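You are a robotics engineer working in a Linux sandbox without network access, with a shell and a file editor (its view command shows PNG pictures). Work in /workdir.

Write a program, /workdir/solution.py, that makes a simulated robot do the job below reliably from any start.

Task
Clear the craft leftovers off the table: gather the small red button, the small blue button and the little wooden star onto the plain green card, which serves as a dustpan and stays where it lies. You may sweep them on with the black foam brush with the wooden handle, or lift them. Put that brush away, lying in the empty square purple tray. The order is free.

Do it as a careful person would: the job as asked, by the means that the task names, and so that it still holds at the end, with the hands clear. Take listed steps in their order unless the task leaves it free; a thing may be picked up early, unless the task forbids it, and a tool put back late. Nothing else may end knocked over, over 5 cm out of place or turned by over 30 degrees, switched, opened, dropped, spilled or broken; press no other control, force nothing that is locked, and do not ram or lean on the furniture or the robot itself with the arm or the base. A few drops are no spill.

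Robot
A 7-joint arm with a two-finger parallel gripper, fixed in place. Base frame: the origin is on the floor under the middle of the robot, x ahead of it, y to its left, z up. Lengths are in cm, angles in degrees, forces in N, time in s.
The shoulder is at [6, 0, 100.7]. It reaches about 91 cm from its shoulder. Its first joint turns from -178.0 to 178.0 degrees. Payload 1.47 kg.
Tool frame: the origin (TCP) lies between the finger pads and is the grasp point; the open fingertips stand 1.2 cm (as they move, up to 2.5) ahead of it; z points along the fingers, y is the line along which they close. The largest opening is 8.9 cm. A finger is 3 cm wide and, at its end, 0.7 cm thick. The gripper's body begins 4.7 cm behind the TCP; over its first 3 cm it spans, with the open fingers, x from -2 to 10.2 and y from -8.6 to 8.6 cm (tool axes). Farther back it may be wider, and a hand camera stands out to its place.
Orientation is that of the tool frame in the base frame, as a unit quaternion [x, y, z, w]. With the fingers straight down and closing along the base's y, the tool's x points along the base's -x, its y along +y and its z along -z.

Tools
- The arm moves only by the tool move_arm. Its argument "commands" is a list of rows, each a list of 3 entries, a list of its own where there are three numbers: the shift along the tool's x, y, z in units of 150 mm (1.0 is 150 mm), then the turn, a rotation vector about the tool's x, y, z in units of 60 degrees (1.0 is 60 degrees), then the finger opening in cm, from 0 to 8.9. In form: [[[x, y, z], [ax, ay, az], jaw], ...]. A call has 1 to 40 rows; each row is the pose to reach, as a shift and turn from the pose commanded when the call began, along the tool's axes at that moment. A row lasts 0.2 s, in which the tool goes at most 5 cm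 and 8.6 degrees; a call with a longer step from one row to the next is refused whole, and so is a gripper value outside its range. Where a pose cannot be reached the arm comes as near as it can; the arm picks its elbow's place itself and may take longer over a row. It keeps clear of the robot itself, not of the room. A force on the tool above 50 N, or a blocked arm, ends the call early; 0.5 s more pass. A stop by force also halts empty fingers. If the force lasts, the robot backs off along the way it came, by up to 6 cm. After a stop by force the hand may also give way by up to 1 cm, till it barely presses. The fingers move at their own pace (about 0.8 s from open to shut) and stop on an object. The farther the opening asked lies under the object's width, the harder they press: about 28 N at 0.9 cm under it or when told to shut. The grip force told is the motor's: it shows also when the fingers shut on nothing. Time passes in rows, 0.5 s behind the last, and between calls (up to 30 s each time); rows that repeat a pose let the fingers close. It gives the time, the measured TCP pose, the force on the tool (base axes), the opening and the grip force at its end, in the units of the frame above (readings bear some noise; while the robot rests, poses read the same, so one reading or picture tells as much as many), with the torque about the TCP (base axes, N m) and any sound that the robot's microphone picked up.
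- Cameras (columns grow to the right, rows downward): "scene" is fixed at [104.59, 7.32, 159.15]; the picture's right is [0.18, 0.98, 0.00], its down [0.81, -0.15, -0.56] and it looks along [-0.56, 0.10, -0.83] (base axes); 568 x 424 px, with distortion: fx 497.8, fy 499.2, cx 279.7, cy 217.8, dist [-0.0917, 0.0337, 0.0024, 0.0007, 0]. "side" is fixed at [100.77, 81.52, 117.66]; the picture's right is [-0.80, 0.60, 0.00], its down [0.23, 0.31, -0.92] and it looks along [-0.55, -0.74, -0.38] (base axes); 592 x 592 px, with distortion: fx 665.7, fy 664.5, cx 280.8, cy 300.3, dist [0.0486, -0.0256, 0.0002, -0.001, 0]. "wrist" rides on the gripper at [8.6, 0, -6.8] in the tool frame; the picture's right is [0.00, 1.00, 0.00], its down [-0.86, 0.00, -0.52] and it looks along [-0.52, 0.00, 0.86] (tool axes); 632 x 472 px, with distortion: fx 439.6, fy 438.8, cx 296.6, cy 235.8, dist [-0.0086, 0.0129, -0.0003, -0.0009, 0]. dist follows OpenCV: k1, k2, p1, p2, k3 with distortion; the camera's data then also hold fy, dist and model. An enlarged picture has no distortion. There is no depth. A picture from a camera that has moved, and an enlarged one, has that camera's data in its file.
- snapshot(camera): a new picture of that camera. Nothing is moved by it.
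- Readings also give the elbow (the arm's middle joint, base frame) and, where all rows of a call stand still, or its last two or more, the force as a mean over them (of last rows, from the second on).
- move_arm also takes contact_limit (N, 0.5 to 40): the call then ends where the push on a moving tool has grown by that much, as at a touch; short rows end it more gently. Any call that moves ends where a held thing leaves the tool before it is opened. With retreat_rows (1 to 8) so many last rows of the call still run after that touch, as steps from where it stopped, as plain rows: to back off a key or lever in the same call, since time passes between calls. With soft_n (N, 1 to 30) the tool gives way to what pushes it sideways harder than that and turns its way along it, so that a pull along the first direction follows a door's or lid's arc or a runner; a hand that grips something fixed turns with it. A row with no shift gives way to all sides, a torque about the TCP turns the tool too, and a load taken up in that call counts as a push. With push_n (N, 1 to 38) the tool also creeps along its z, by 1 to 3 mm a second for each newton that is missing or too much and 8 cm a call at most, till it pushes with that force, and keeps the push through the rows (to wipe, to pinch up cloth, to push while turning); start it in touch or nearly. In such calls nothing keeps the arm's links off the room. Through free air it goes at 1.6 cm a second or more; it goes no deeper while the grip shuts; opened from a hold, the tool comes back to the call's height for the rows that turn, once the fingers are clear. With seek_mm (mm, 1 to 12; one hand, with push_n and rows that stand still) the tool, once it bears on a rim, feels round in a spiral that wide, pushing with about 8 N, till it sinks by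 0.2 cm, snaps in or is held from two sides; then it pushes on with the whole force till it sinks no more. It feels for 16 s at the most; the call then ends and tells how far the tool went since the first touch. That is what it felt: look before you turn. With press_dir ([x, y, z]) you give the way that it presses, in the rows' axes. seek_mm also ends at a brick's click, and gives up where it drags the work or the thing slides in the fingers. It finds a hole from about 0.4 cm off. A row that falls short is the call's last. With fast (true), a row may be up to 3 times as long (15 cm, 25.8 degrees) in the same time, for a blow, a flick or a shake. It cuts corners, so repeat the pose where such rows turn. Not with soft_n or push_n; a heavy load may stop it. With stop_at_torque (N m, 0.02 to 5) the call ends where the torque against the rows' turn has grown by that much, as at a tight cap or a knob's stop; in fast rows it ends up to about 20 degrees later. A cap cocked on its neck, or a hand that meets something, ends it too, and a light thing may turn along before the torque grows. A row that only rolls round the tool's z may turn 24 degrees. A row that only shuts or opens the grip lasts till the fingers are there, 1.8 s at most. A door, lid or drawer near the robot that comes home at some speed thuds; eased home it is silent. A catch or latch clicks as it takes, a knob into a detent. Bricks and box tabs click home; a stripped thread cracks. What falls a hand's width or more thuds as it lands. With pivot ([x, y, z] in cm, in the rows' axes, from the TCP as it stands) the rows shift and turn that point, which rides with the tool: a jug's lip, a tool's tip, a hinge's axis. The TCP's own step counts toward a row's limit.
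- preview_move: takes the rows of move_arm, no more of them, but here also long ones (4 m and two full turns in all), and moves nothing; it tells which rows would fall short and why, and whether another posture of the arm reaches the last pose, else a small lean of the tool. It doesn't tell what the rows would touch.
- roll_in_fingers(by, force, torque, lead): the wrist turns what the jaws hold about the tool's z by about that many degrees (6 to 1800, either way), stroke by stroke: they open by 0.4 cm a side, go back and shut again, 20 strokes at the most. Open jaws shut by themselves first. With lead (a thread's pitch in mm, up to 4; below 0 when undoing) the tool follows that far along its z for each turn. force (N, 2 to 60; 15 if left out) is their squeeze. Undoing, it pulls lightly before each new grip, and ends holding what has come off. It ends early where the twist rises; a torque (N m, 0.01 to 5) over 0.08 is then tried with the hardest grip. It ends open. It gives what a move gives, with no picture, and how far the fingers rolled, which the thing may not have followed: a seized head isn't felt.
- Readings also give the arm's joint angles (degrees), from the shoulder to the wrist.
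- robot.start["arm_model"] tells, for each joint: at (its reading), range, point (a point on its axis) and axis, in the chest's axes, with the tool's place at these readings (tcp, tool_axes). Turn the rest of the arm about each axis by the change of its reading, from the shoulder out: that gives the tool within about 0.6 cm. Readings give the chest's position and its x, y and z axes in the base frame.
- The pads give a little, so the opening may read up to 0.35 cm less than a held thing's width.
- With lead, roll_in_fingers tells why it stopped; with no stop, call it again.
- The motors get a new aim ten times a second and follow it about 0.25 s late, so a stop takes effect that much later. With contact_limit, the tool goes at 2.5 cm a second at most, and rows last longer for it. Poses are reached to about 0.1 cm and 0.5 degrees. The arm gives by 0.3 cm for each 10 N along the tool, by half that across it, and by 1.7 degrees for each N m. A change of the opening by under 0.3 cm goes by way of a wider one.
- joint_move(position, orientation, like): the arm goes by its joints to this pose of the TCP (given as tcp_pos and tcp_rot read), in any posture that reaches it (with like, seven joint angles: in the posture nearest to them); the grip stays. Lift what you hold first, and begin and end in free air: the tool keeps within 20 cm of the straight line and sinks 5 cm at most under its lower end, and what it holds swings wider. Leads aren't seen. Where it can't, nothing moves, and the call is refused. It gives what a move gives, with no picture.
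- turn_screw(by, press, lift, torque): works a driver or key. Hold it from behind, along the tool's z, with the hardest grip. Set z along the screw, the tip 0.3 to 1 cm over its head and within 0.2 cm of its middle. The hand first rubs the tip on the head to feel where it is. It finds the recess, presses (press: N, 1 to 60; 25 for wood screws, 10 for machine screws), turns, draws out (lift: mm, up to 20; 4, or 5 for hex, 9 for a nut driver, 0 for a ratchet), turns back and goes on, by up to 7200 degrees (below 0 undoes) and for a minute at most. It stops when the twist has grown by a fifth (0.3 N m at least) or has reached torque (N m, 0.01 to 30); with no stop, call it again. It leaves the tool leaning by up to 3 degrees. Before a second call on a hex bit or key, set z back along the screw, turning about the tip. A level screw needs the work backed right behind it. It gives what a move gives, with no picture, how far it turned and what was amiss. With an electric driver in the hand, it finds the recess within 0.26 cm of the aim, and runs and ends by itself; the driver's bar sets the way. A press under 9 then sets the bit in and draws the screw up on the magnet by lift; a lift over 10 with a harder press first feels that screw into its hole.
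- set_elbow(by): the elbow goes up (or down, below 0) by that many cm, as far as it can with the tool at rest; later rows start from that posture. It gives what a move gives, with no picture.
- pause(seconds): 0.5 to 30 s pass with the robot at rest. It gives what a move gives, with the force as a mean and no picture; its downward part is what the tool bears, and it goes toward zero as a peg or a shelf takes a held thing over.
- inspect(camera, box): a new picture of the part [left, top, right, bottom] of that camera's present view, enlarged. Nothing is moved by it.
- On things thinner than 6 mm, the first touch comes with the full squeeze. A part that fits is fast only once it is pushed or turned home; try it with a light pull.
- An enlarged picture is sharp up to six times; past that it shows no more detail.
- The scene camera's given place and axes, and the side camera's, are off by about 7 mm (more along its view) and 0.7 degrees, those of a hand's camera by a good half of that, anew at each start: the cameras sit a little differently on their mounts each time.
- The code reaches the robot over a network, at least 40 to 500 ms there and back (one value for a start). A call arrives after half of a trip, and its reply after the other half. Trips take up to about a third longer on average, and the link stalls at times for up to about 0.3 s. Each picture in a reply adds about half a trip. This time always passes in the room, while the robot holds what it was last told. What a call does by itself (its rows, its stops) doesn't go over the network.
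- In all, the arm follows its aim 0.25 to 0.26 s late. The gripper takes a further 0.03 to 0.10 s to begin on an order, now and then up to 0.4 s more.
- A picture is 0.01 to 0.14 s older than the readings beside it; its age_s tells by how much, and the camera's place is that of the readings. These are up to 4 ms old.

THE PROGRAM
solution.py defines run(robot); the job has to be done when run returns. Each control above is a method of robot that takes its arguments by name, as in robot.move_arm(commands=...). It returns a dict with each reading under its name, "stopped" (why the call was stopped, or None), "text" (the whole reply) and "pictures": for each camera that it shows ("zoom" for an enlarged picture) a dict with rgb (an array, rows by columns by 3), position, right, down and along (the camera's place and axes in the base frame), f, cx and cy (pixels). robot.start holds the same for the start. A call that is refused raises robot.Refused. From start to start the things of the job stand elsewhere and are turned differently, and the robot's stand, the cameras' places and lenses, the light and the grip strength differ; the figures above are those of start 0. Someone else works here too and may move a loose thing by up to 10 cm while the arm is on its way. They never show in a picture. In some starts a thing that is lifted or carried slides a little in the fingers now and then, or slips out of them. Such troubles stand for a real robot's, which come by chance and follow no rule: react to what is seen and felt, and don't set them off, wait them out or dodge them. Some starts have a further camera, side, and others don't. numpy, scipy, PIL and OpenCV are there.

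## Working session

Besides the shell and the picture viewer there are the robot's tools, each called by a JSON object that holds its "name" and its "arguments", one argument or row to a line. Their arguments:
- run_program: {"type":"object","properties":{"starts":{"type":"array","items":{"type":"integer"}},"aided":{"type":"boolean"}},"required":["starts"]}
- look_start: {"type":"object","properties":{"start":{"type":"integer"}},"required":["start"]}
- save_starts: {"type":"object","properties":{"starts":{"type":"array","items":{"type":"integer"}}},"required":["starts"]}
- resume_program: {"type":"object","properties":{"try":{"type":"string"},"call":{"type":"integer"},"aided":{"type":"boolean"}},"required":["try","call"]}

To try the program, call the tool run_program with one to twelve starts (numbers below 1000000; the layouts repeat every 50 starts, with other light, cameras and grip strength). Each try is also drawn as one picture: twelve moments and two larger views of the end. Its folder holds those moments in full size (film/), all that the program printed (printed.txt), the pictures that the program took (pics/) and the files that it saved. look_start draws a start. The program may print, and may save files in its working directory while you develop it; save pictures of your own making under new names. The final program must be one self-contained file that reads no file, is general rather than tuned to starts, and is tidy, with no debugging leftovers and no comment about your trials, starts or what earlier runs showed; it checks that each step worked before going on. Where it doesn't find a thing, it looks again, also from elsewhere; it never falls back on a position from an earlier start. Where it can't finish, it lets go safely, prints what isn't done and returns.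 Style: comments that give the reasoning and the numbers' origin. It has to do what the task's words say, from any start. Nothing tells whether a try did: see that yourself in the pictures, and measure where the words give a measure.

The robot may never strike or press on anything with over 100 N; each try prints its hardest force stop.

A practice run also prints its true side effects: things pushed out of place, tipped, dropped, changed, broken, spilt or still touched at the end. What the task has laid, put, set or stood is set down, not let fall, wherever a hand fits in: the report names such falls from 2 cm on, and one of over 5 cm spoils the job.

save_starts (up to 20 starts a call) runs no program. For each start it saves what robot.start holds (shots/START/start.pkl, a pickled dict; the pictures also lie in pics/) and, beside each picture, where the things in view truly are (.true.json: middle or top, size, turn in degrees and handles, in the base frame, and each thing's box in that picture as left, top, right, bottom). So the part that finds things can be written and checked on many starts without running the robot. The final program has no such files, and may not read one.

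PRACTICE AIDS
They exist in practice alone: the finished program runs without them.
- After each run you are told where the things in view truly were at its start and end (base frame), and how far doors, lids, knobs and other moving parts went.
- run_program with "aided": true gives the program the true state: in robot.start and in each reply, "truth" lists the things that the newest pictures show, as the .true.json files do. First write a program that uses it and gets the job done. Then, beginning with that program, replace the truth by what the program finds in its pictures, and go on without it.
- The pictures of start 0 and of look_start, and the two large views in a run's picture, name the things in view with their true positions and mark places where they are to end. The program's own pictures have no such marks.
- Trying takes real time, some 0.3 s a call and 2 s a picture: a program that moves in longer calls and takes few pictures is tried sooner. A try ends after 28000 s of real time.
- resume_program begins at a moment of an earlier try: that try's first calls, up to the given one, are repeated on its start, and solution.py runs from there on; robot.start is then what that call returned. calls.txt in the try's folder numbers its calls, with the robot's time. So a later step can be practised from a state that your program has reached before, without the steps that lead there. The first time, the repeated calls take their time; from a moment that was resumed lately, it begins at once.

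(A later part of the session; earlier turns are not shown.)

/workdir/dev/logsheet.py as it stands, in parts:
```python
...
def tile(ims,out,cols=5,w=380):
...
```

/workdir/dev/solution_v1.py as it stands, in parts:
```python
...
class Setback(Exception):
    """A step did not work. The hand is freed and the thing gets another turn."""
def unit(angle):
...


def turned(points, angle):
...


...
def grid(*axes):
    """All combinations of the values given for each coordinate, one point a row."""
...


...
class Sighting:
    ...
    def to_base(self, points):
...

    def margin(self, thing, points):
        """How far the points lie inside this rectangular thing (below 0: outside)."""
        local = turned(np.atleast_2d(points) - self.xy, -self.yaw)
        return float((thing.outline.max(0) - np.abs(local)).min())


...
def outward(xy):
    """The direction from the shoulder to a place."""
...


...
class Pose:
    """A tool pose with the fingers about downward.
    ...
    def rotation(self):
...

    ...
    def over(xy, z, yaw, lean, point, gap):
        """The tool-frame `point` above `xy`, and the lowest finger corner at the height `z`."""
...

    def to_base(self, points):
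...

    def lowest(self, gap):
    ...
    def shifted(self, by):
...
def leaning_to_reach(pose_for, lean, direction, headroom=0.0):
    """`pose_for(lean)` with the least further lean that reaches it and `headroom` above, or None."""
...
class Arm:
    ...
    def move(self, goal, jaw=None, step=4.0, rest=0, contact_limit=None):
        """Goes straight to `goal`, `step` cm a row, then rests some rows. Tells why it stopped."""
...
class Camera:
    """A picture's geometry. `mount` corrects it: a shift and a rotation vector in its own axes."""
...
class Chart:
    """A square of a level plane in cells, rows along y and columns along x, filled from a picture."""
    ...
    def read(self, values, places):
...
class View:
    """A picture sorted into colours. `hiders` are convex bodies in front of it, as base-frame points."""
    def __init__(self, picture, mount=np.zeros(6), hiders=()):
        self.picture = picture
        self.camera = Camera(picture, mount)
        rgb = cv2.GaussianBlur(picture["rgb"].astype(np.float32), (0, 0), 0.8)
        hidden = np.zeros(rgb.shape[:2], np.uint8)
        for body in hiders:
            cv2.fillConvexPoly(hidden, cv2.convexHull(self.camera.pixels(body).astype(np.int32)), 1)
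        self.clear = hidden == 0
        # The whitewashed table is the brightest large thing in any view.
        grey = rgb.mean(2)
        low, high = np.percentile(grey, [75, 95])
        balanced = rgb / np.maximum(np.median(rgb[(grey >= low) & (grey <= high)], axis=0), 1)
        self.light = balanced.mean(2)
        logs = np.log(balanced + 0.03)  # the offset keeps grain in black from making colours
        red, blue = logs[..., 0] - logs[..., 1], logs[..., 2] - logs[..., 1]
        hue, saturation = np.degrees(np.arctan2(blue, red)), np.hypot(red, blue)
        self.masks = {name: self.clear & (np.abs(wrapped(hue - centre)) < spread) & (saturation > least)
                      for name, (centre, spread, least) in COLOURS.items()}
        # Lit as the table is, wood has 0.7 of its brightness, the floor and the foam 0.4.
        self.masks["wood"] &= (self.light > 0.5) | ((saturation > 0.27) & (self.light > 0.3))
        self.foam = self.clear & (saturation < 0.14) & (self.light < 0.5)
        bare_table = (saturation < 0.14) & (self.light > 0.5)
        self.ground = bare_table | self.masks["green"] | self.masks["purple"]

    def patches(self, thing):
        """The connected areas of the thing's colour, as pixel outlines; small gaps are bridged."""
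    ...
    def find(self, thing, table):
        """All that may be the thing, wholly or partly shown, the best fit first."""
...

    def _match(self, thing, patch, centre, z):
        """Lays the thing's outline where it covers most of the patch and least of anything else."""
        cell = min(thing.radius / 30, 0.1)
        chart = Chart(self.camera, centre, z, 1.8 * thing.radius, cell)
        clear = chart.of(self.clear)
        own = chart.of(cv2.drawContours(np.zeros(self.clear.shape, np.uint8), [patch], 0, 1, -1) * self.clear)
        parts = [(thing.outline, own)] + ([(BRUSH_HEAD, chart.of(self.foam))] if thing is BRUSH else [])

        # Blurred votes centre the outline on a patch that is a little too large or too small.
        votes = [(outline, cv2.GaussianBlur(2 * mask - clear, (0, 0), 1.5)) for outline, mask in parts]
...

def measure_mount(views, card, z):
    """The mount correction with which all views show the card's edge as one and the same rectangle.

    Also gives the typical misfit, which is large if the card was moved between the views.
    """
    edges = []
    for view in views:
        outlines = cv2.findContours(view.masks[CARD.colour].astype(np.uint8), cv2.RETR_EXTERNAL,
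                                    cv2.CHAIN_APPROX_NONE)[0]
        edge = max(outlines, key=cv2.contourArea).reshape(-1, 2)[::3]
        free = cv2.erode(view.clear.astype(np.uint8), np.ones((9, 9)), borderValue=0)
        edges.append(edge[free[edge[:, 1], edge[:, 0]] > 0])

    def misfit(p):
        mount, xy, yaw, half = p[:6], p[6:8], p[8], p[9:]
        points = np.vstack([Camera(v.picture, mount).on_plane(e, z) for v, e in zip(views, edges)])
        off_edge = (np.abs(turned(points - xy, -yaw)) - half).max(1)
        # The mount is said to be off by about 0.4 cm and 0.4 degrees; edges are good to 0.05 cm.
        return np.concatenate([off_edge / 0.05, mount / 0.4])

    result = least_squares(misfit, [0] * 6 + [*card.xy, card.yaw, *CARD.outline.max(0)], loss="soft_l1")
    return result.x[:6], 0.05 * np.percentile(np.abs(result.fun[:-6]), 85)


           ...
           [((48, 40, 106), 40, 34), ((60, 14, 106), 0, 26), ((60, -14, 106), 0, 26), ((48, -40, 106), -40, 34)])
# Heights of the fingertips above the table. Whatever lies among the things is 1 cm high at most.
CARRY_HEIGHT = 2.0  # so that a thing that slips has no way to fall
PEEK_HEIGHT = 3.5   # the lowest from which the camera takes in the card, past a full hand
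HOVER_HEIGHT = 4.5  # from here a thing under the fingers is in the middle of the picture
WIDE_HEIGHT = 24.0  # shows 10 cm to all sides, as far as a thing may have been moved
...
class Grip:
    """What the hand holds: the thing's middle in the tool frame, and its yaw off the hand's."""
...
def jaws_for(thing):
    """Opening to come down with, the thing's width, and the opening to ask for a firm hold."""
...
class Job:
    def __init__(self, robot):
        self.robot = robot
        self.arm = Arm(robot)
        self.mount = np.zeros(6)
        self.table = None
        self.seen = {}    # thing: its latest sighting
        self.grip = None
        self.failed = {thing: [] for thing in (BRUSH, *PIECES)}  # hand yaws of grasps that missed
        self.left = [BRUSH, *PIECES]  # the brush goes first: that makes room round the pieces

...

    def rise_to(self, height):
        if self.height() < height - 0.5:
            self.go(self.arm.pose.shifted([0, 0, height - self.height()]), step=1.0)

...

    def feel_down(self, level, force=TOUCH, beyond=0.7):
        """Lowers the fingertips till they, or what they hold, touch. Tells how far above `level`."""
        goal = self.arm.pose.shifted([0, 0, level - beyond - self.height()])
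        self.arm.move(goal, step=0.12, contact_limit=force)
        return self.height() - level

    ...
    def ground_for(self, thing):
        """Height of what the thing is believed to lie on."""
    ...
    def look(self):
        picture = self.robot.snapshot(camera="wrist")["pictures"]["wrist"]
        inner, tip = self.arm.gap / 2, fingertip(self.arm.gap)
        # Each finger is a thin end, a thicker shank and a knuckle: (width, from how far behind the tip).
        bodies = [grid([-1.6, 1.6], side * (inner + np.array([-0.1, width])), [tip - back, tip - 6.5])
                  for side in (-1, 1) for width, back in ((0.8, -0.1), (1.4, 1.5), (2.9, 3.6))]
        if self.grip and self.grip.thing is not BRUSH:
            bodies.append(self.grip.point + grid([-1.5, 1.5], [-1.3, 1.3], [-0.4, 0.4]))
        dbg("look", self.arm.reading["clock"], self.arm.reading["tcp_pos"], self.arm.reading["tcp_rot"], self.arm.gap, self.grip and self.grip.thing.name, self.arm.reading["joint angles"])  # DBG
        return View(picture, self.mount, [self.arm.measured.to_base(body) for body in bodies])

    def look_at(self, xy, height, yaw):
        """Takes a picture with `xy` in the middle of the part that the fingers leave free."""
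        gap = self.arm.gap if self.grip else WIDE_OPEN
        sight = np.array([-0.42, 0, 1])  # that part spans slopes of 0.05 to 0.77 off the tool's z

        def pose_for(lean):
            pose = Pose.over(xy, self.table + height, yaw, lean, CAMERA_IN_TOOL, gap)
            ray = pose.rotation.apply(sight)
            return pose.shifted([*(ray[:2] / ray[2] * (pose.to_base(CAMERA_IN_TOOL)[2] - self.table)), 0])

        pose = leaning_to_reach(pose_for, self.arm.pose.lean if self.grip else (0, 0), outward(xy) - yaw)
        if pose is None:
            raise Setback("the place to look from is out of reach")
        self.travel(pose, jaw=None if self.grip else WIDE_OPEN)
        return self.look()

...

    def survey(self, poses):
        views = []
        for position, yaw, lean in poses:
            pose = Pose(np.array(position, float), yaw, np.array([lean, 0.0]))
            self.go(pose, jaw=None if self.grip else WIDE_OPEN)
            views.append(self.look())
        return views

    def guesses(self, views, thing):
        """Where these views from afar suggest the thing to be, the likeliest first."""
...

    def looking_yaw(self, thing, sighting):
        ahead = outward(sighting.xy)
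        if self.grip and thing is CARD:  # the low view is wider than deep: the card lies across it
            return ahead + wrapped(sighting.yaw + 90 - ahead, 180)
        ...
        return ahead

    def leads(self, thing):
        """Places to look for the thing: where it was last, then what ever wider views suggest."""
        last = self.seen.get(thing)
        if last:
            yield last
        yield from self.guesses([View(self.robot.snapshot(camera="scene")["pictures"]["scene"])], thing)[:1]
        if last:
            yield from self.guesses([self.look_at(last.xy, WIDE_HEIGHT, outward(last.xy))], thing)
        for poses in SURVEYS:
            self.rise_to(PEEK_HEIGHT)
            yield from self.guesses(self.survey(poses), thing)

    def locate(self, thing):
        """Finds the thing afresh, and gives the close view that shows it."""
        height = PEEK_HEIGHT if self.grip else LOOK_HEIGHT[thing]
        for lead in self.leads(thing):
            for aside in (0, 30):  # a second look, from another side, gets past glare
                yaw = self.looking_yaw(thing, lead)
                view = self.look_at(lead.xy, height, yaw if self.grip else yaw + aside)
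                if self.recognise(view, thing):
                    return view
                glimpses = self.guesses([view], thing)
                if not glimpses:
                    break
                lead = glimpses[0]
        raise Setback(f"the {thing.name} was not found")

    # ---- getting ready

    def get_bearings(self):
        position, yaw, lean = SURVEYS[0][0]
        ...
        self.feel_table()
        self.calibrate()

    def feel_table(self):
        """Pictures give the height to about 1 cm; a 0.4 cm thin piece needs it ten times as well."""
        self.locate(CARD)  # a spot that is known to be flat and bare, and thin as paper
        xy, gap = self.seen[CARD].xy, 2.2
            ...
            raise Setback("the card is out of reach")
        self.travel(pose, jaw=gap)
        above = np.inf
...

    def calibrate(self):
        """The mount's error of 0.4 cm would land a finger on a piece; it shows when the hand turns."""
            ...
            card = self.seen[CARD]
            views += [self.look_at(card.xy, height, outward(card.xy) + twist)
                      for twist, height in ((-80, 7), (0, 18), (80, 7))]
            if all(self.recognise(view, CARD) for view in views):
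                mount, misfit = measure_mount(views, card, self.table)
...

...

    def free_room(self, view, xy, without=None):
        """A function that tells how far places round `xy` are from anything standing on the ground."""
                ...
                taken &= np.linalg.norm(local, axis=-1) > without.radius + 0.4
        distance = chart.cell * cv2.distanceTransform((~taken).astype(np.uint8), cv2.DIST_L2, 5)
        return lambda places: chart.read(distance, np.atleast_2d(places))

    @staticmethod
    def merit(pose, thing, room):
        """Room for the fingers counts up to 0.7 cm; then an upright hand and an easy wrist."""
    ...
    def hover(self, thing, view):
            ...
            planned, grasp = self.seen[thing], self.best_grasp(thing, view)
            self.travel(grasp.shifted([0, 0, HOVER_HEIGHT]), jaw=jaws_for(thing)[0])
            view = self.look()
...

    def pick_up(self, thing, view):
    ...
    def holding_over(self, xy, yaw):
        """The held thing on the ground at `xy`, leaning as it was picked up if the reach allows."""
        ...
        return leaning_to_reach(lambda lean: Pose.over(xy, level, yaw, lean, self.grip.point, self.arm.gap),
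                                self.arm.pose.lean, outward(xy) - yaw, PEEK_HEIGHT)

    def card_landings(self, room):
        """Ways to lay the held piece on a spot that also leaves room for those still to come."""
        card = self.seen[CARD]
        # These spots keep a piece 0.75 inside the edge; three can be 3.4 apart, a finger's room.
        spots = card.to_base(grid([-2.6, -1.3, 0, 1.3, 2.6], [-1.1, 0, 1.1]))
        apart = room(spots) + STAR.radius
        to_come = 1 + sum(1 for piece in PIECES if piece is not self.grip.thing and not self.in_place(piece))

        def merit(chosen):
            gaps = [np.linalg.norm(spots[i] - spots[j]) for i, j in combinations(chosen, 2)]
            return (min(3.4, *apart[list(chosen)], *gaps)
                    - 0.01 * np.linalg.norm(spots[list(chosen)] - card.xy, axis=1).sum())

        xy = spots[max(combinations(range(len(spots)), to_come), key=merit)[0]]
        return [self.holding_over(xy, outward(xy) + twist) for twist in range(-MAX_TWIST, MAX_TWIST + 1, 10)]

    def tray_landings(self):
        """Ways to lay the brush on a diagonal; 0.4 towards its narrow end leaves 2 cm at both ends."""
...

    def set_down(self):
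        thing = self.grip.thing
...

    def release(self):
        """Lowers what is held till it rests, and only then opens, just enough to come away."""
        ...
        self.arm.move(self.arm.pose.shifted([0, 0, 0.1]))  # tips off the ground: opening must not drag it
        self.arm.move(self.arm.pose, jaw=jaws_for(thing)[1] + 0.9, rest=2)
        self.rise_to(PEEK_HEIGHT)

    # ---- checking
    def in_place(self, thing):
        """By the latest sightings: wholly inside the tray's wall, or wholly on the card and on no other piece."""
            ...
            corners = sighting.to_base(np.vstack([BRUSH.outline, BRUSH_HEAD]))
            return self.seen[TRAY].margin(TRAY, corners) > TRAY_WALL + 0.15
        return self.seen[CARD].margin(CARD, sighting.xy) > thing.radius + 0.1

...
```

View /workdir/runs/011_start8/film.png

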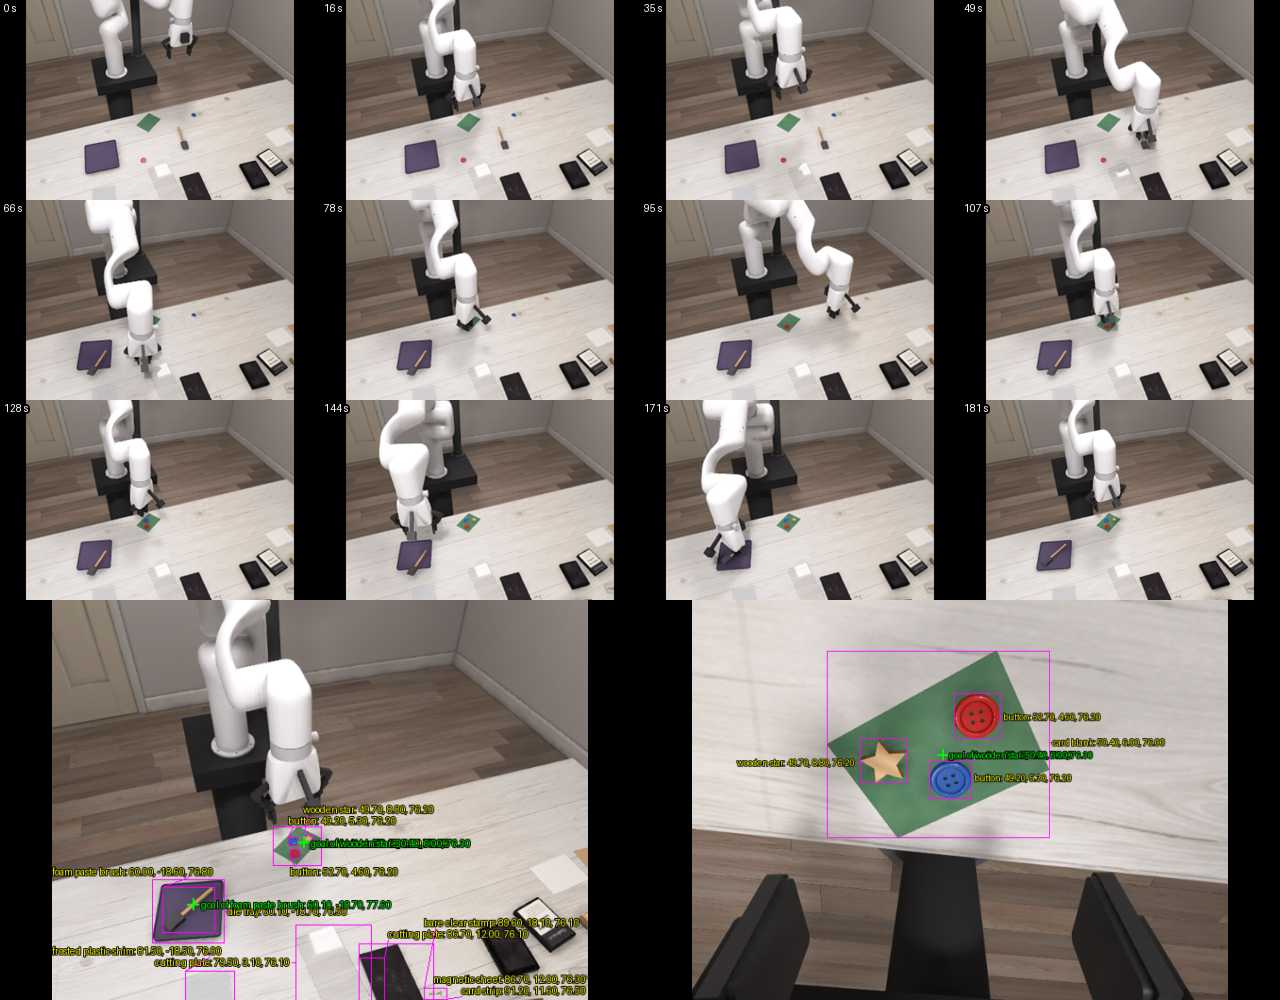

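```bash
cd /workdir && sed -n 22,40p runs/011_start8/calls.txt | tr '\n' ';'; echo; grep -E "^look" runs/011_start8/dbg.txt | cut -c1-100 | sed -n 9,13p; grep slip runs/011_start8/dbg.txt; python3 - <<'E'
import json,glob
import numpy as np
rows=[]
for s in list(range(20)):
    th={}
    for f in glob.glob(f'shots/{s}/pics/*.true.json'):
        for t in json.load(open(f))['things']:
            th[(t['name'],tuple(t['centre']))]=t
    shim=[t for t in th.values() if t['name']=='frosted plastic shim']
    off=(shim[0]['centre'][0]-81.5) if shim else None
    items=[t for t in th.values() if t['name'] in('button','wooden star','foam paste brush','die tray') or (t['name']=='card blank' and t['centre'][0]<70)]
    print(s,off,[(t['name'][:4],round(t['centre'][0]-(off or 0),1),t['centre'][1]) for t in items])
E
```

```text
22 37.9 s snapshot;23 41.5 s move_arm;24 41.6 s snapshot;25 43.8 s move_arm;26 44.0 s snapshot;27 45.5 s move_arm;28 49.1 s move_arm;29 49.3 s snapshot;30 52.9 s move_arm;31 54.2 s move_arm;32 57.1 s move_arm;33 59.3 s move_arm;34 59.5 s snapshot;35 61.0 s move_arm;36 61.2 s snapshot;37 62.4 s move_arm;38 65.9 s move_arm;39 66.1 s snapshot;40 68.1 s move_arm;
look 41.5 [62.72, 16.7, 89.28] [0.99, 0.14, -0.00, -0.00] 8.83 None [11.9, 27.4, 5.4, 92.6, -2.8, 60
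look 43.8 [62.59, 16.46, 83.07] [0.99, -0.05, -0.00, 0.00] 2.06 None [15.1, 31.5, 1.4, 96.8, -0.9, 5
look 49.1 [62.51, 16.53, 78.54] [0.99, -0.05, -0.00, 0.00] 2.06 None [15.2, 35.7, 1.3, 98.3, -1.1, 4
look 59.3 [65.62, -1.12, 84.22] [1.0, -0.00, -0.00, -0.00] 8.87 None [-0.4, 31.7, -0.9, 94.6, 0.7, 5
look 61.0 [67.93, -1.49, 83.02] [0.99, -0.10, 0.00, -0.00] 3.32 None [0.8, 37.0, -2.9, 88.0, 2.2, 55
slip clock: 57.1; tcp_pos: [59.4, -13.72, 81.77]; tcp_rot: [0.91, -0.41, 0.0, -0.00]; contact_force: [0.1, 0.9, 0.0]; torque: [-0.04, 0.01, 0.01]; finger_gap: 0.02; gripper_force: 22.0; joint angles: [-3.5, 26.5, -12.0, 108.1, 7.8, 46.1, 29.0]; elbow: [23.69, -2.28, 124.5]; joints allow a turn about the tool's z of: [180.0, -240.0]; chest position: [0.0, -0.01, 100.71]; chest axes: [[1.0, -0.00, 0.0], [0.00, 1.0, 0.0], [0.0, 0.0, 1.0]]
0 None [('butt', 59.8, 46.4), ('card', 62.5, 6.2), ('butt', 74.7, 16.6), ('wood', 63.6, 34.5), ('foam', 66.5, 24.2), ('die ', 66.3, -8.2)]
1 None [('butt', 68.9, 40.5), ('card', 54.0, 18.7), ('butt', 67.3, -9.7), ('wood', 68.5, 6.3), ('foam', 55.5, -27.6), ('die ', 49.4, -7.5)]
2 0.0 [('butt', 64.1, 24.6), ('card', 46.6, 29.4), ('butt', 68.3, 14.6), ('wood', 46.2, 8.4), ('foam', 59.8, -6.0), ('die ', 51.4, -35.5)]
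3 -5.0 [('butt', 66.5, 44.4), ('card', 49.9, 17.6), ('butt', 47.6, 7.2), ('wood', 66.1, 22.5), ('foam', 54.4, -13.3), ('die ', 63.1, -32.8)]
4 None [('butt', 54.8, 30.3), ('card', 60.6, 15.7), ('butt', 53.4, 12.4), ('wood', 58.6, 47.5), ('foam', 57.7, 3.4), ('die ', 57.0, -39.1)]
5 None [('butt', 68.8, -2.5), ('card', 59.2, 10.7), ('butt', 75.3, 5.0), ('wood', 71.6, 7.0), ('foam', 57.9, -2.9), ('die ', 70.1, -14.3)]
6 None [('butt', 63.3, 30.3), ('card', 63.5, 13.2), ('butt', 50.7, 17.2), ('wood', 59.0, 7.0), ('foam', 44.8, 5.9), ('die ', 57.2, -20.4)]
7 None [('butt', 67.5, 16.2), ('card', 54.0, 8.2), ('butt', 58.5, -0.1), ('wood', 68.1, 21.6), ('foam', 58.7, -9.5), ('die ', 56.9, -25.2)]
8 None [('butt', 52.8, 26.8), ('card', 50.3, 6.0), ('butt', 68.0, -1.5), ('wood', 47.6, 47.6), ('foam', 63.1, 16.5), ('die ', 61.5, -16.4)]
9 -5.0 [('butt', 65.3, 13.9), ('card', 60.3, 25.8), ('butt', 68.7, 17.3), ('wood', 47.7, 12.7), ('foam', 59.7, 4.4), ('die ', 62.1, -13.2)]
10 -5.0 [('butt', 49.8, 26.4), ('card', 68.1, -12.8), ('butt', 64.7, 10.9), ('wood', 62.5, 19.3), ('foam', 56.5, -6.5), ('die ', 61.4, -32.9)]
11 None [('butt', 64.9, 11.3), ('card', 57.4, 17.7), ('butt', 65.3, 8.0), ('wood', 70.5, 43.8), ('foam', 74.1, -14.2), ('die ', 61.9, -30.5)]
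12 None [('butt', 61.2, 10.4), ('card', 68.9, 6.4), ('butt', 72.7, 16.0), ('wood', 69.9, 35.2), ('foam', 53.5, -15.7), ('die ', 69.6, -32.2)]
13 -5.0 [('butt', 58.5, 2.2), ('card', 70.2, 22.5), ('butt', 62.0, 5.5), ('wood', 66.1, 35.7), ('foam', 60.0, -7.9), ('die ', 52.2, -29.6)]
14 None [('butt', 58.4, 35.1), ('card', 48.1, 6.0), ('butt', 62.1, 23.6), ('wood', 67.1, 32.0), ('foam', 52.9, 17.9), ('die ', 50.6, -11.4)]
15 None [('butt', 63.0, 33.4), ('card', 53.1, -3.7), ('butt', 63.5, 23.6), ('wood', 55.3, 29.2), ('foam', 65.8, 4.8), ('die ', 54.3, -34.2)]
16 None [('butt', 68.3, 13.1), ('card', 58.0, 4.5), ('butt', 66.3, 25.9), ('wood', 50.2, 13.7), ('foam', 57.0, -11.9), ('die ', 63.6, -26.5)]
17 None [('butt', 62.8, 26.7), ('card', 67.9, 20.7), ('butt', 54.6, 11.4), ('wood', 55.1, 20.9), ('foam', 68.1, 6.7), ('die ', 63.0, -40.3)]
18 0.0 [('butt', 51.2, 21.5), ('card', 50.5, 5.6), ('butt', 69.0, 21.2), ('wood', 50.3, 35.1), ('foam', 49.3, -18.7), ('die ', 64.8, -24.0)]
19 None [('butt', 47.0, 22.8), ('card', 53.8, 35.5), ('butt', 59.0, -3.9), ('wood', 61.5, 34.0), ('foam', 44.8, 7.2), ('die ', 58.7, -22.7)]
```

```bash
cd /workdir && cp solution.py dev/solution_v2.py && cat > solution.py <<'E'
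import numpy as np
def run(robot):
    r=robot.start
    print(r["tcp_pos"], r["finger_gap"])
    for t in r.get("truth",[]): print(t["name"],t["centre"],t["yaw"],t["tilt"])
    for c in ("scene","wrist"):
        for t in robot.snapshot(camera=c)["truth"]:
            if t["name"] in ("die tray","foam paste brush"): print(c,t["name"],t["centre"],t["yaw"],t["tilt"])
E
```

```text
(no output)
```

{"name": "resume_program", "arguments": {
  "try": "011_start8",
  "call": 31,
  "aided": true
}}

```text
start 8: the program crashed; ended at 53 s after 0 calls; force stops 0; side effects: paste spreader is still touched; picture: runs/012_start8/film.png
truly, at the start (base frame, cm): button middle [52.8, 26.8, 76.2], turned 168.0 degrees; card blank middle [50.3, 6.0, 76.0], turned -144.0 degrees; button middle [68.0, -1.5, 76.2], turned 60.0 degrees; wooden star middle [47.6, 47.6, 76.2], turned 26.0 degrees; foam paste brush middle [63.1, 16.5, 76.4], turned 173.0 degrees; die tray middle [61.5, -16.4, 76.5], turned -94.0 degrees
truly, at the end (base frame, cm): button middle [52.8, 26.8, 76.2], turned 168.0 degrees; card blank middle [50.4, 6.0, 76.0], turned -144.0 degrees; button middle [68.0, -1.5, 76.2], turned 60.0 degrees; wooden star middle [47.6, 47.6, 76.2], turned 26.0 degrees; foam paste brush middle [63.1, 16.5, 78.5], turned 174.0 degrees; die tray middle [61.5, -16.4, 76.5], turned -94.0 degrees; cutting plate middle [79.5, 3.1, 76.1], turned -85.0 degrees; magnetic sheet middle [86.7, 12.0, 76.3], turned -93.0 degrees; cutting plate middle [86.7, 12.0, 76.1], turned -93.0 degrees; bare clear stamp middle [89.6, 18.1, 76.1], turned -104.0 degrees; card strip middle [91.2, 11.6, 76.5], turned -93.0 degrees; ink pad middle [87.0, 34.7, 76.7], turned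 -96.0 degrees; torn end flap middle [95.4, 23.2, 76.7], turned to -0.0 degrees (shut 75.0, open 0.0); calendar door middle [96.5, 26.0, 78.7], turned to 7.0 degrees (shut 0.0, open 115.0); ink pad lid middle [85.0, 44.5, 76.6], turned -81.0 degrees; calendar door middle [97.7, 30.2, 78.8], turned to -0.0 degrees (shut 0.0, open 115.0)
truly, parts that move: torn end flap turns from 75 (shut) to 0 (open) degrees: -0 at the start, -0 to -0 on the way, -0 at the end; calendar door turns from 0 (shut) to 115 (open) degrees: 7 at the start, 7 to 7 on the way, 7 at the end; calendar door turns from 0 (shut) to 115 (open) degrees: -0 at the start, -0 to -0 on the way, -0 at the end
[62.46, 16.58, 80.52] 0.86
button [52.8, 26.8, 76.2] 168.0 0
card blank [50.4, 6.0, 76.0] -144.0 0
button [68.0, -1.5, 76.2] 60.0 0
wooden star [47.6, 47.6, 76.2] 26.0 0
foam paste brush [63.1, 16.5, 78.5] 174.0 0
die tray [61.5, -16.4, 76.5] -94.0 0
cutting plate [79.5, 3.1, 76.1] -85.0 0
magnetic sheet [86.7, 12.0, 76.3] -93.0 0
cutting plate [86.7, 12.0, 76.1] -93.0 0
bare clear stamp [89.6, 18.1, 76.1] -104.0 0
card strip [91.2, 11.6, 76.5] -93.0 0
ink pad [87.0, 34.7, 76.7] -96.0 0
Traceback (most recent call last):
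  File "solution.py", line 5, in run
    for t in r.get("truth",[]): print(t["name"],t["centre"],t["yaw"],t["tilt"])
                                                            ~^^^^^^^
KeyError: 'yaw'
```

{"name": "resume_program", "arguments": {
  "try": "011_start8",
  "call": 32,
  "aided": true
}}

```text
start 8: the program ran to its end; ended at 57 s after 2 calls; force stops 0; side effects: paste spreader is still touched; picture: runs/013_start8/film.png
truly, at the start (base frame, cm): button middle [52.8, 26.8, 76.2], turned 168.0 degrees; card blank middle [50.3, 6.0, 76.0], turned -144.0 degrees; button middle [68.0, -1.5, 76.2], turned 60.0 degrees; wooden star middle [47.6, 47.6, 76.2], turned 26.0 degrees; foam paste brush middle [63.1, 16.5, 76.4], turned 173.0 degrees; die tray middle [61.5, -16.4, 76.5], turned -94.0 degrees
truly, at the end (base frame, cm): button middle [52.8, 26.8, 76.2], turned 168.0 degrees; card blank middle [50.4, 6.0, 76.0], turned -144.0 degrees; button middle [68.0, -1.5, 76.2], turned 60.0 degrees; wooden star middle [47.6, 47.6, 76.2], turned 26.0 degrees; foam paste brush middle [59.8, -14.2, 79.7], turned 131.0 degrees; die tray middle [61.5, -16.4, 76.5], turned -94.0 degrees; frosted plastic shim middle [81.5, -18.5, 76.0], turned -97.0 degrees; cutting plate middle [79.5, 3.1, 76.1], turned -85.0 degrees; card blank middle [77.5, -44.5, 76.0], turned -86.0 degrees; magnetic sheet middle [86.7, 12.0, 76.3], turned -93.0 degrees; cutting plate middle [86.7, 12.0, 76.1], turned -93.0 degrees; card strip middle [91.2, 11.6, 76.5], turned -93.0 degrees; bare clear stamp middle [89.6, 18.1, 76.1], turned -104.0 degrees
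truly, parts that move: torn end flap turns from 75 (shut) to 0 (open) degrees: -0 at the start, -0 to -0 on the way, -0 at the end; calendar door turns from 0 (shut) to 115 (open) degrees: 7 at the start, 7 to 7 on the way, 7 at the end; calendar door turns from 0 (shut) to 115 (open) degrees: -0 at the start, -0 to -0 on the way, -0 at the end
[59.44, -13.73, 81.81] 0.86
button [52.8, 26.8, 76.2] 168.0 0
card blank [50.4, 6.0, 76.0] -144.0 0
button [68.0, -1.5, 76.2] 60.0 0
wooden star [47.6, 47.6, 76.2] 26.0 0
foam paste brush [59.8, -14.2, 79.7] 131.0 0
die tray [61.5, -16.4, 76.5] -94.0 0
frosted plastic shim [81.5, -18.5, 76.0] -97.0 0
cutting plate [79.5, 3.1, 76.1] -85.0 0
card blank [77.5, -44.5, 76.0] -86.0 0
magnetic sheet [86.7, 12.0, 76.3] -93.0 0
cutting plate [86.7, 12.0, 76.1] -93.0 0
card strip [91.2, 11.6, 76.5] -93.0 0
bare clear stamp [89.6, 18.1, 76.1] -104.0 0
scene foam paste brush [59.8, -14.2, 79.7] 131.0 0
scene die tray [61.5, -16.4, 76.5] -94.0 0
wrist foam paste brush [59.8, -14.2, 79.7] 131.0 0
wrist die tray [61.5, -16.4, 76.5] -94.0 0
```

```bash
cd /workdir && cp dev/solution_v2.py solution.py && python3 - <<'E'
s=open('solution.py').read()
def rep(a,b,n=1):
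    global s
    assert s.count(a)==n,(a,s.count(a))
    s=s.replace(a,b)
def between(a,b,new):
    global s
    i=s.index(a); j=s.index(b,i)
    s=s[:i]+new+s[j:]

rep('''        """How far the points lie inside this rectangular thing (below 0: outside)."""
        local = turned(np.atleast_2d(points) - self.xy, -self.yaw)
        return float((thing.outline.max(0) - np.abs(local)).min())
''','''        """How far each point lies inside this rectangular thing (below 0: outside)."""
        return (thing.outline.max(0) - np.abs(turned(points - self.xy, -self.yaw))).min(-1)
''')
rep('''        bare_table = (saturation < 0.14) & (self.light > 0.5)
        self.ground = bare_table | self.masks["green"] | self.masks["purple"]
''','''        self.bare = self.clear & (saturation < 0.14) & (self.light > 0.5)
        self.ground = self.bare | self.masks["green"] | self.masks["purple"]
''')
rep('''    def _match(self, thing, patch, centre, z):
''','''    def agreement(self, thing, sighting, table):
        """How well the ground in view has the thing's colour where the sighting says, and only there."""
        chart = Chart(self.camera, sighting.xy, table + thing.level, 1.8 * thing.radius, 0.1)
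        painted = cv2.fillPoly(np.zeros(self.clear.shape, np.uint8), self.patches(thing), 1)
        ground, coloured = chart.of(self.ground) > 0.5, chart.of(painted) > 0.5
        expected = sighting.margin(thing, chart.places) > 0
        return (ground & coloured & expected).sum() / max((ground & (coloured | expected)).sum(), 1)

    def table_top(self, chart):
        """The chart's cells on the table. Its edge is straight, so a hull bridges what lies across it."""
        bare = cv2.morphologyEx((chart.of(self.bare) > 0.5).astype(np.uint8), cv2.MORPH_OPEN, np.ones((11, 11)))
        if not bare.any():
            return np.ones(bare.shape, bool)
        return cv2.fillConvexPoly(np.zeros_like(bare), cv2.convexHull(cv2.findNonZero(bare)), 1) > 0

    def _match(self, thing, patch, centre, z):
''')
between("# Heights of the fingertips above the table.","HOVER_HEIGHT =",'''# Heights of the fingertips above the table. Things are carried as low as can be: a piece that
# slips from under its own radius lands flat, and neither turns over nor rolls away.
SKIM_HEIGHT = 0.8   # clears the pieces and flat sheets, which are 0.4 thick
CARRY_HEIGHT = 1.9  # clears the tray and the brush, 1.3 together
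CLEAR_HEIGHT = 3.5  # for the empty hand
''')
between("    def rise_to(self, height):","    def feel_down(",'''    def at_height(self, pose, height):
        return pose.shifted([0, 0, self.table + height - pose.lowest(self.arm.gap)])

    def rise(self):
        if self.height() < CLEAR_HEIGHT - 0.5:
            self.go(self.at_height(self.arm.pose, CLEAR_HEIGHT), step=1.0)

    def travel(self, pose, jaw):
        self.rise()
        self.go(pose, jaw=jaw)

    def carry(self, goal):
        """Takes the held thing above `goal`. A straight way between places on the table stays over it."""
        way = np.linspace(self.arm.pose.position[:2], goal.position[:2], 50)
        # The fingers stand out by 2.4 round a piece, and the brush's head by 0.8 beside its handle.
        barred = any(self.seen[thing].margin(thing, way).max() > -4 for thing in (TRAY, BRUSH) if thing in self.seen)
        height = CARRY_HEIGHT if barred else SKIM_HEIGHT
        self.go(self.at_height(self.arm.pose, height), step=0.5)
        self.go(self.at_height(goal, height), step=3.0)

''')
rep('''        if self.grip and self.grip.thing is not BRUSH:
            bodies.append(self.grip.point + grid([-1.5, 1.5], [-1.3, 1.3], [-0.4, 0.4]))
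''','')
between("    def look_at(self, xy, height, yaw):","    def survey(self, poses):",'''    def look_at(self, xy, height, twist=0):
        """Takes a picture with `xy` in the middle of the part that the open fingers leave free."""
        sight = np.array([-0.42, 0, 1])  # that part spans slopes of 0.05 to 0.77 off the tool's z

        def pose_for(lean):
            pose = Pose.over(xy, self.table + height, outward(xy) + twist, lean, CAMERA_IN_TOOL, WIDE_OPEN)
            ray = pose.rotation.apply(sight)
            return pose.shifted([*(ray[:2] / ray[2] * (pose.to_base(CAMERA_IN_TOOL)[2] - self.table)), 0])

        for _ in range(10):
            pose = leaning_to_reach(pose_for, (0, 0), -twist)
            if pose:
                self.travel(pose, WIDE_OPEN)
                return self.look()
            xy = xy - 2 * unit(outward(xy))  # too far to be in the middle, but it can still be in view
        raise Setback("the place to look from is out of reach")

    def recognise(self, view, thing):
        """Notes the thing if this close view shows it beyond doubt."""
        # The tray may reach out of a close view, but its square is fixed by less than all of it.
        enough = 0.6 if thing is TRAY else 0.85
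        sure = [s for s in view.find(thing, self.ground_for(thing))
                if s.shown > enough and s.fit > (0.75 if thing.convex else 0.65)]
        if not sure: dbg("not recognised", thing.name, view.find(thing, self.table))  # DBG
        if sure:
            self.seen[thing] = sure[0]
        return bool(sure)

''')
between("    def looking_yaw(self, thing, sighting):","    # ---- getting ready",'''    def leads(self, thing):
        """Places to look for the thing: where it was last, then what ever wider views suggest."""
        last = self.seen.get(thing)
        if last:
            yield last
        yield from self.guesses([View(self.robot.snapshot(camera="scene")["pictures"]["scene"])], thing)[:1]
        if last:
            yield from self.guesses([self.look_at(last.xy, WIDE_HEIGHT)], thing)
        for poses in SURVEYS:
            self.rise()
            yield from self.guesses(self.survey(poses), thing)

    def locate(self, thing):
        """Finds the thing afresh, and gives the close view that shows it."""
        for lead in self.leads(thing):
            for twist in (0, 30):  # a second look, from another side, gets past glare
                view = self.look_at(lead.xy, LOOK_HEIGHT[thing], twist)
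                if self.recognise(view, thing):
                    return view
                glimpses = self.guesses([view], thing)
                if not glimpses:
                    break
                lead = glimpses[0]
        self.seen.pop(thing, None)
        raise Setback(f"the {thing.name} was not found")

''')
rep('''            views += [self.look_at(card.xy, height, outward(card.xy) + twist)
                      for twist, height in ((-80, 7), (0, 18), (80, 7))]
''','''            views += [self.look_at(card.xy, height, twist) for height, twist in ((7, -80), (18, 0), (7, 80))]
''')
rep("self.travel(pose, jaw=gap)","self.travel(pose, gap)")
rep("self.travel(grasp.shifted([0, 0, HOVER_HEIGHT]), jaw=jaws_for(thing)[0])","self.travel(grasp.shifted([0, 0, HOVER_HEIGHT]), jaws_for(thing)[0])",2)
between("    def free_room(self, view, xy, without=None):","        distance = chart.cell",'''    def free_room(self, view, xy, without):
        """A function that tells how far places round `xy` are from other things and the table's edge."""
        chart = Chart(view.camera, xy, self.table + 0.2, 12, 0.1)
        taken = chart.of(view.clear & ~view.ground) > 0.5
        taken = cv2.morphologyEx(taken.astype(np.uint8), cv2.MORPH_OPEN, np.ones((3, 3))) > 0  # wood grain
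        taken |= (chart.of(view.masks[CARD.colour]) > 0.5) & ~view.table_top(chart)  # an overhang would tip
        if TRAY in self.seen:  # its wall has the colour of its floor
            depth = self.seen[TRAY].margin(TRAY, chart.places)
            taken |= (depth > 0) & (depth < TRAY_WALL)
        local = turned(chart.places - self.seen[without].xy, -self.seen[without].yaw)
        if without is BRUSH:
            taken &= (np.abs(local[..., 1]) > 0.9) | (np.abs(local[..., 0]) > 6.5)
        else:
            taken &= np.linalg.norm(local, axis=-1) > without.radius + 0.4
''')
rep('''        self.grip = Grip(thing, point, sighting.yaw - hand.yaw, self.arm.pose)
        self.rise_to(CARRY_HEIGHT)
''','''        self.grip = Grip(thing, point, sighting.yaw - hand.yaw, self.arm.pose)
''')
rep("outward(xy) - yaw, PEEK_HEIGHT)","outward(xy) - yaw, CLEAR_HEIGHT)")
between("    def card_landings(self, room):","    def tray_landings(self):",'''    def card_landings(self, room):
        """Ways to lay the held piece on a spot that also leaves room for those still to come."""
        card = self.seen[CARD]
        spots = card.to_base(grid(np.linspace(-3, 3, 9), np.linspace(-1.8, 1.8, 7)))
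        # Slack is counted up to 0.65: what is left to the card's edge, or beyond a finger's room.
        # The fingers fit in where a piece's middle is 1.45 from another's rim, or 2.7 from its middle.
        slack = np.minimum(card.margin(CARD, spots) - STAR.radius, room(spots) - 1.45)
        to_come = 1 + sum(1 for piece in PIECES if piece is not self.grip.thing and not self.in_place(piece))
        choices = np.array(list(combinations(range(len(spots)), to_come)))
        least = np.minimum(slack[choices].min(1), 0.65)
        for a, b in combinations(choices.T, 2):
            least = np.minimum(least, np.linalg.norm(spots[a] - spots[b], axis=1) - 2.7)
        off_middle = np.linalg.norm(spots[choices] - card.xy, axis=2).sum(1)
        xy = spots[choices[np.argmax(least - 0.01 * off_middle), 0]]
        return [self.holding_over(xy, outward(xy) + twist) for twist in range(-MAX_TWIST, MAX_TWIST + 1, 10)]

''')
between("    def set_down(self):","    def release(self):",'''    def set_down(self, view):
        """Lays the held thing in its place, which `view` showed just before it was picked up."""
        thing, hand = self.grip.thing, self.arm.pose
        target = place_for(thing)
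        room = self.free_room(view, self.seen[target].xy, without=thing)
        landings = [pose for pose in (self.tray_landings() if thing is BRUSH else self.card_landings(room)) if pose]
        if not landings:
            raise Setback(f"the {target.name} is out of reach")
        pose = max(landings, key=lambda p: (0 if thing is BRUSH else self.merit(p, thing, room))
                   - 0.05 * np.linalg.norm(p.lean - hand.lean) - 0.002 * abs(p.yaw - hand.yaw))
        dbg("land", self.seen[target], pose.to_base(self.grip.point), pose)  # DBG
        self.carry(pose)
        # From this low only a part of the place is in view: enough to tell that it has gone. If the
        # same doubt comes up twice, the thing is laid anyway and the look afterwards decides.
        agreement = self.look().agreement(target, self.seen[target], self.table)
        dbg("agreement", agreement, self.height())  # DBG
        if agreement < 0.7 and thing not in self.doubted:
            self.doubted.add(thing)
            raise Setback(f"the {target.name} is no longer where it was")
        self.release()

''')
rep('''        self.arm.move(self.arm.pose, jaw=jaws_for(thing)[1] + 0.9, rest=2)
        self.rise_to(PEEK_HEIGHT)
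''','''        self.arm.move(self.arm.pose, jaw=jaws_for(thing)[1] + 0.9, rest=2)
        self.rise()
''')
rep("return self.seen[TRAY].margin(TRAY, corners) >","return self.seen[TRAY].margin(TRAY, corners).min() >")
rep('''        if place_for(thing) not in self.seen:  # a search from high up needs an empty hand
            self.locate(place_for(thing))
        view = self.locate(thing)
        if not self.in_place(thing):
            self.pick_up(thing, view)
            self.set_down()
''','''        place_view = self.locate(place_for(thing))  # now, as a full hand stays too low to see all of it
        view = self.locate(thing)
        if not self.in_place(thing):
            self.pick_up(thing, view)
            self.set_down(place_view)
''')
rep("self.travel(self.grip.source.shifted([0, 0, CARRY_HEIGHT]))","self.carry(self.grip.source)")
rep('''            if self.table is not None:
                self.rise_to(PEEK_HEIGHT)
''','''            if self.table is not None:
                self.rise()
''')
rep('''        self.left = [BRUSH, *PIECES]  # the''','''        self.doubted = set()  # things once taken back because their place seemed to have moved
        self.left = [BRUSH, *PIECES]  # the''')
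open('solution.py','w').write(s)
E
python3 -c "import solution"; grep -n "PEEK\|rise_to\|looking_yaw" solution.py; cat runs/011_start2/pics/095_wrist.json
```

```text
{"position": [52.4, 33.57, 93.08], "right": [0.5826, -0.8128, -0.0033], "down": [-0.695, -0.5002, 0.5165], "along": [-0.4214, -0.2986, -0.8563], "f": 439.6, "cx": 296.6, "cy": 235.8, "fy": 438.8, "dist": [-0.0086, 0.0129, -0.0003, -0.0009, 0], "model": "radial", "age_s": 0.031}
```

```bash
cd /workdir && cat > dev/t_room.py <<'E'
import sys,glob,json,cv2,numpy as np
sys.path.insert(0,'.')
import solution as S
from dev.logsheet import tile
out=[]
for d in sys.argv[1:]:
    f=sorted(glob.glob(d+'/pics/*wrist.png'))[-1]
    p=json.load(open(f[:-3]+'json')); p={k:(np.array(v) if isinstance(v,list) else v) for k,v in p.items()}
    p['rgb']=cv2.imread(f)[:,:,::-1].copy()
    v=S.View(p); c=v.find(S.CARD,76.0)[0]
    ch=S.Chart(v.camera,c.xy,76.2,12,0.1)
    img=ch.of(p['rgb']).astype(np.uint8)
    top=v.table_top(ch); img[~top]=img[~top]//2+np.array([100,0,0],np.uint8)
    b=ch.of(v.bare)>0.5; img[b,2]=255
    out.append((d[5:],img))
tile(out,'dev/o.png',6,215)
E
python3 dev/t_room.py runs/011_start* runs/007_start* 
```

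```text
(no output)
```

View /workdir/dev/o.png

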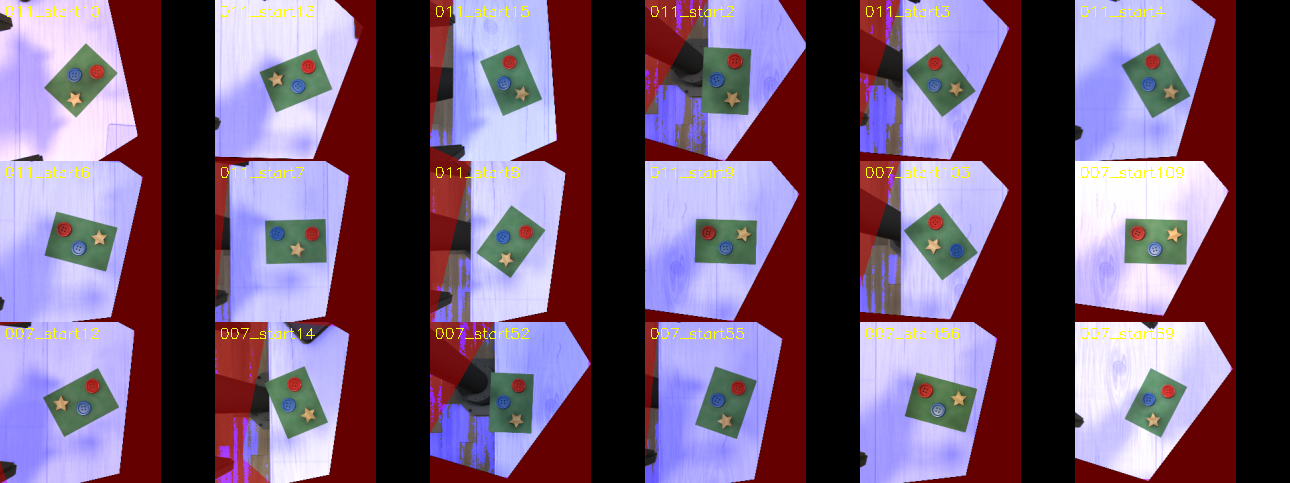

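```bash
cd /workdir && python3 - <<'E'
s=open('solution.py').read()
def rep(a,b,n=1):
    global s
    assert s.count(a)==n,(a,s.count(a))
    s=s.replace(a,b)
def between(a,b,new):
    global s
    i=s.index(a); j=s.index(b,i)
    s=s[:i]+new+s[j:]
between("    def table_top(self, chart):","    def _match(","")
rep('''        self.bare = self.clear & (saturation < 0.14) & (self.light > 0.5)
        self.ground = self.bare | self.masks["green"] | self.masks["purple"]
''','''        bare_table = self.clear & (saturation < 0.14) & (self.light > 0.5)
        self.ground = bare_table | self.masks["green"] | self.masks["purple"]
''')
rep('''def measure_mount(views, card, z):
''','''def table_edge(views, mount, z, on_table):
    """The table's near edge, as its inward normal and its distance from the origin.

    It is the longest straight step from dark to bright that lies short of the places `on_table`.
    """
    places, steps = [], []
    for view in views:
        chart = Chart(Camera(view.picture, mount), (45, 0), z, 60, 0.25)
        step = np.gradient(chart.of(view.light), axis=1)
        rising = (step > 0.03) & (cv2.erode(chart.of(view.clear), np.ones((5, 5))) > 0.99)
        places.append(chart.places[rising])
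        steps.append(step[rising])
    places, steps = np.vstack(places), np.concatenate(steps)

    def best_at(angle):
        limit = (on_table @ unit(angle)).min()
        votes, bins = np.histogram(places @ unit(angle), 160, (limit - 40, limit), weights=steps)
        votes = np.convolve(votes, [1, 2, 1], "same")
        return votes.max(), angle, bins[votes.argmax()] + 0.125

    _, angle, distance = max(map(best_at, np.arange(-30, 30.1, 0.25)))
    return unit(angle), distance


def measure_mount(views, card, z):
''')
rep('''        taken |= (chart.of(view.masks[CARD.colour]) > 0.5) & ~view.table_top(chart)  # an overhang would tip
''','''        inward, distance = self.edge
        taken |= chart.places @ inward < distance  # the card may hang over the edge, and tip under a load
''')
rep('''        distance = chart.cell * cv2.distanceTransform((~taken).astype(np.uint8), cv2.DIST_L2, 5)
        return lambda places: chart.read(distance, np.atleast_2d(places))
''','''        room = chart.cell * cv2.distanceTransform((~taken).astype(np.uint8), cv2.DIST_L2, 5)
        return lambda places: chart.read(room, places)
''')
rep("self.table + 0.2, 12, 0.1)","self.table + 0.2, 9, 0.1)")
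rep('''        self.calibrate()

''','''        self.calibrate()
        self.edge = table_edge(views, self.mount, self.table, np.array([s.xy for s in self.seen.values()]))
        dbg("edge", self.edge)  # DBG

''')
rep('''        self.table = None
''','''        self.table = None  # its height
        self.edge = None
''')
open('solution.py','w').write(s)
E
cat > dev/t_edge.py <<'E'
import sys,glob,json,cv2,re,time,numpy as np
sys.path.insert(0,'.')
import solution as S
for d in sys.argv[1:]:
    vs=[]
    for f in sorted(glob.glob(d+'/pics/*wrist.png'))[:4]:
        p=json.load(open(f[:-3]+'json')); p={k:(np.array(v) if isinstance(v,list) else v) for k,v in p.items()}
        p['rgb']=cv2.imread(f)[:,:,::-1].copy()
        if p['position'][2]>118 and p['along'][2]<-0.99: vs.append(S.View(p))
    m=[l for l in open(d+'/dbg.txt') if l.startswith('mount')][0]
    mount=np.array([float(x) for x in re.search(r'\[(.*)\]',m).group(1).split()])
    t=time.time()
    print(d,len(vs),S.table_edge(vs,mount,76.02,np.array([[47,10],[50,-30],[50,40]])),round(time.time()-t,2))
E
python3 dev/t_edge.py runs/011_start* runs/007_start*
```

```text
runs/011_start10 3 (array([1., 0.]), np.float64(39.375)) 0.28
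runs/011_start13 3 (array([ 1., -0.]), np.float64(39.080919501027054)) 0.2
runs/011_start15 3 (array([1., 0.]), np.float64(44.125)) 0.23
runs/011_start2 3 (array([1., 0.]), np.float64(44.125)) 0.24
runs/011_start3 3 (array([1., 0.]), np.float64(39.375)) 0.29
runs/011_start4 3 (array([1., 0.]), np.float64(44.375)) 0.27
runs/011_start6 3 (array([1., 0.]), np.float64(39.16818568672198)) 0.28
runs/011_start7 3 (array([1., 0.]), np.float64(44.375)) 0.19
runs/011_start8 3 (array([1., 0.]), np.float64(44.375)) 0.2
runs/011_start9 3 (array([1., 0.]), np.float64(39.375)) 0.2
runs/007_start103 3 (array([1., 0.]), np.float64(39.16818568672198)) 0.31
runs/007_start109 3 (array([1., 0.]), np.float64(39.125)) 0.24
runs/007_start12 3 (array([1.  , 0.06]), np.float64(47.116336391829165)) 0.23
runs/007_start14 3 (array([1., 0.]), np.float64(44.375)) 0.26
runs/007_start52 3 (array([1., 0.]), np.float64(44.375)) 0.25
runs/007_start55 3 (array([1.  , 0.06]), np.float64(47.14782092117631)) 0.19
runs/007_start56 3 (array([1., 0.]), np.float64(39.375)) 0.19
runs/007_start69 3 (array([1., 0.]), np.float64(39.125)) 0.27
```

```bash
cd /workdir && sed -i 's/\[\[47,10\],\[50,-30\],\[50,40\]\]/[[53,10],[55,-30],[55,40]]/' dev/t_edge.py && python3 dev/t_edge.py runs/007_start12 runs/007_start55
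```

```text
runs/007_start12 3 (array([ 1., -0.]), np.float64(49.08086238535146)) 0.28
runs/007_start55 3 (array([1., 0.]), np.float64(49.375)) 0.29
```

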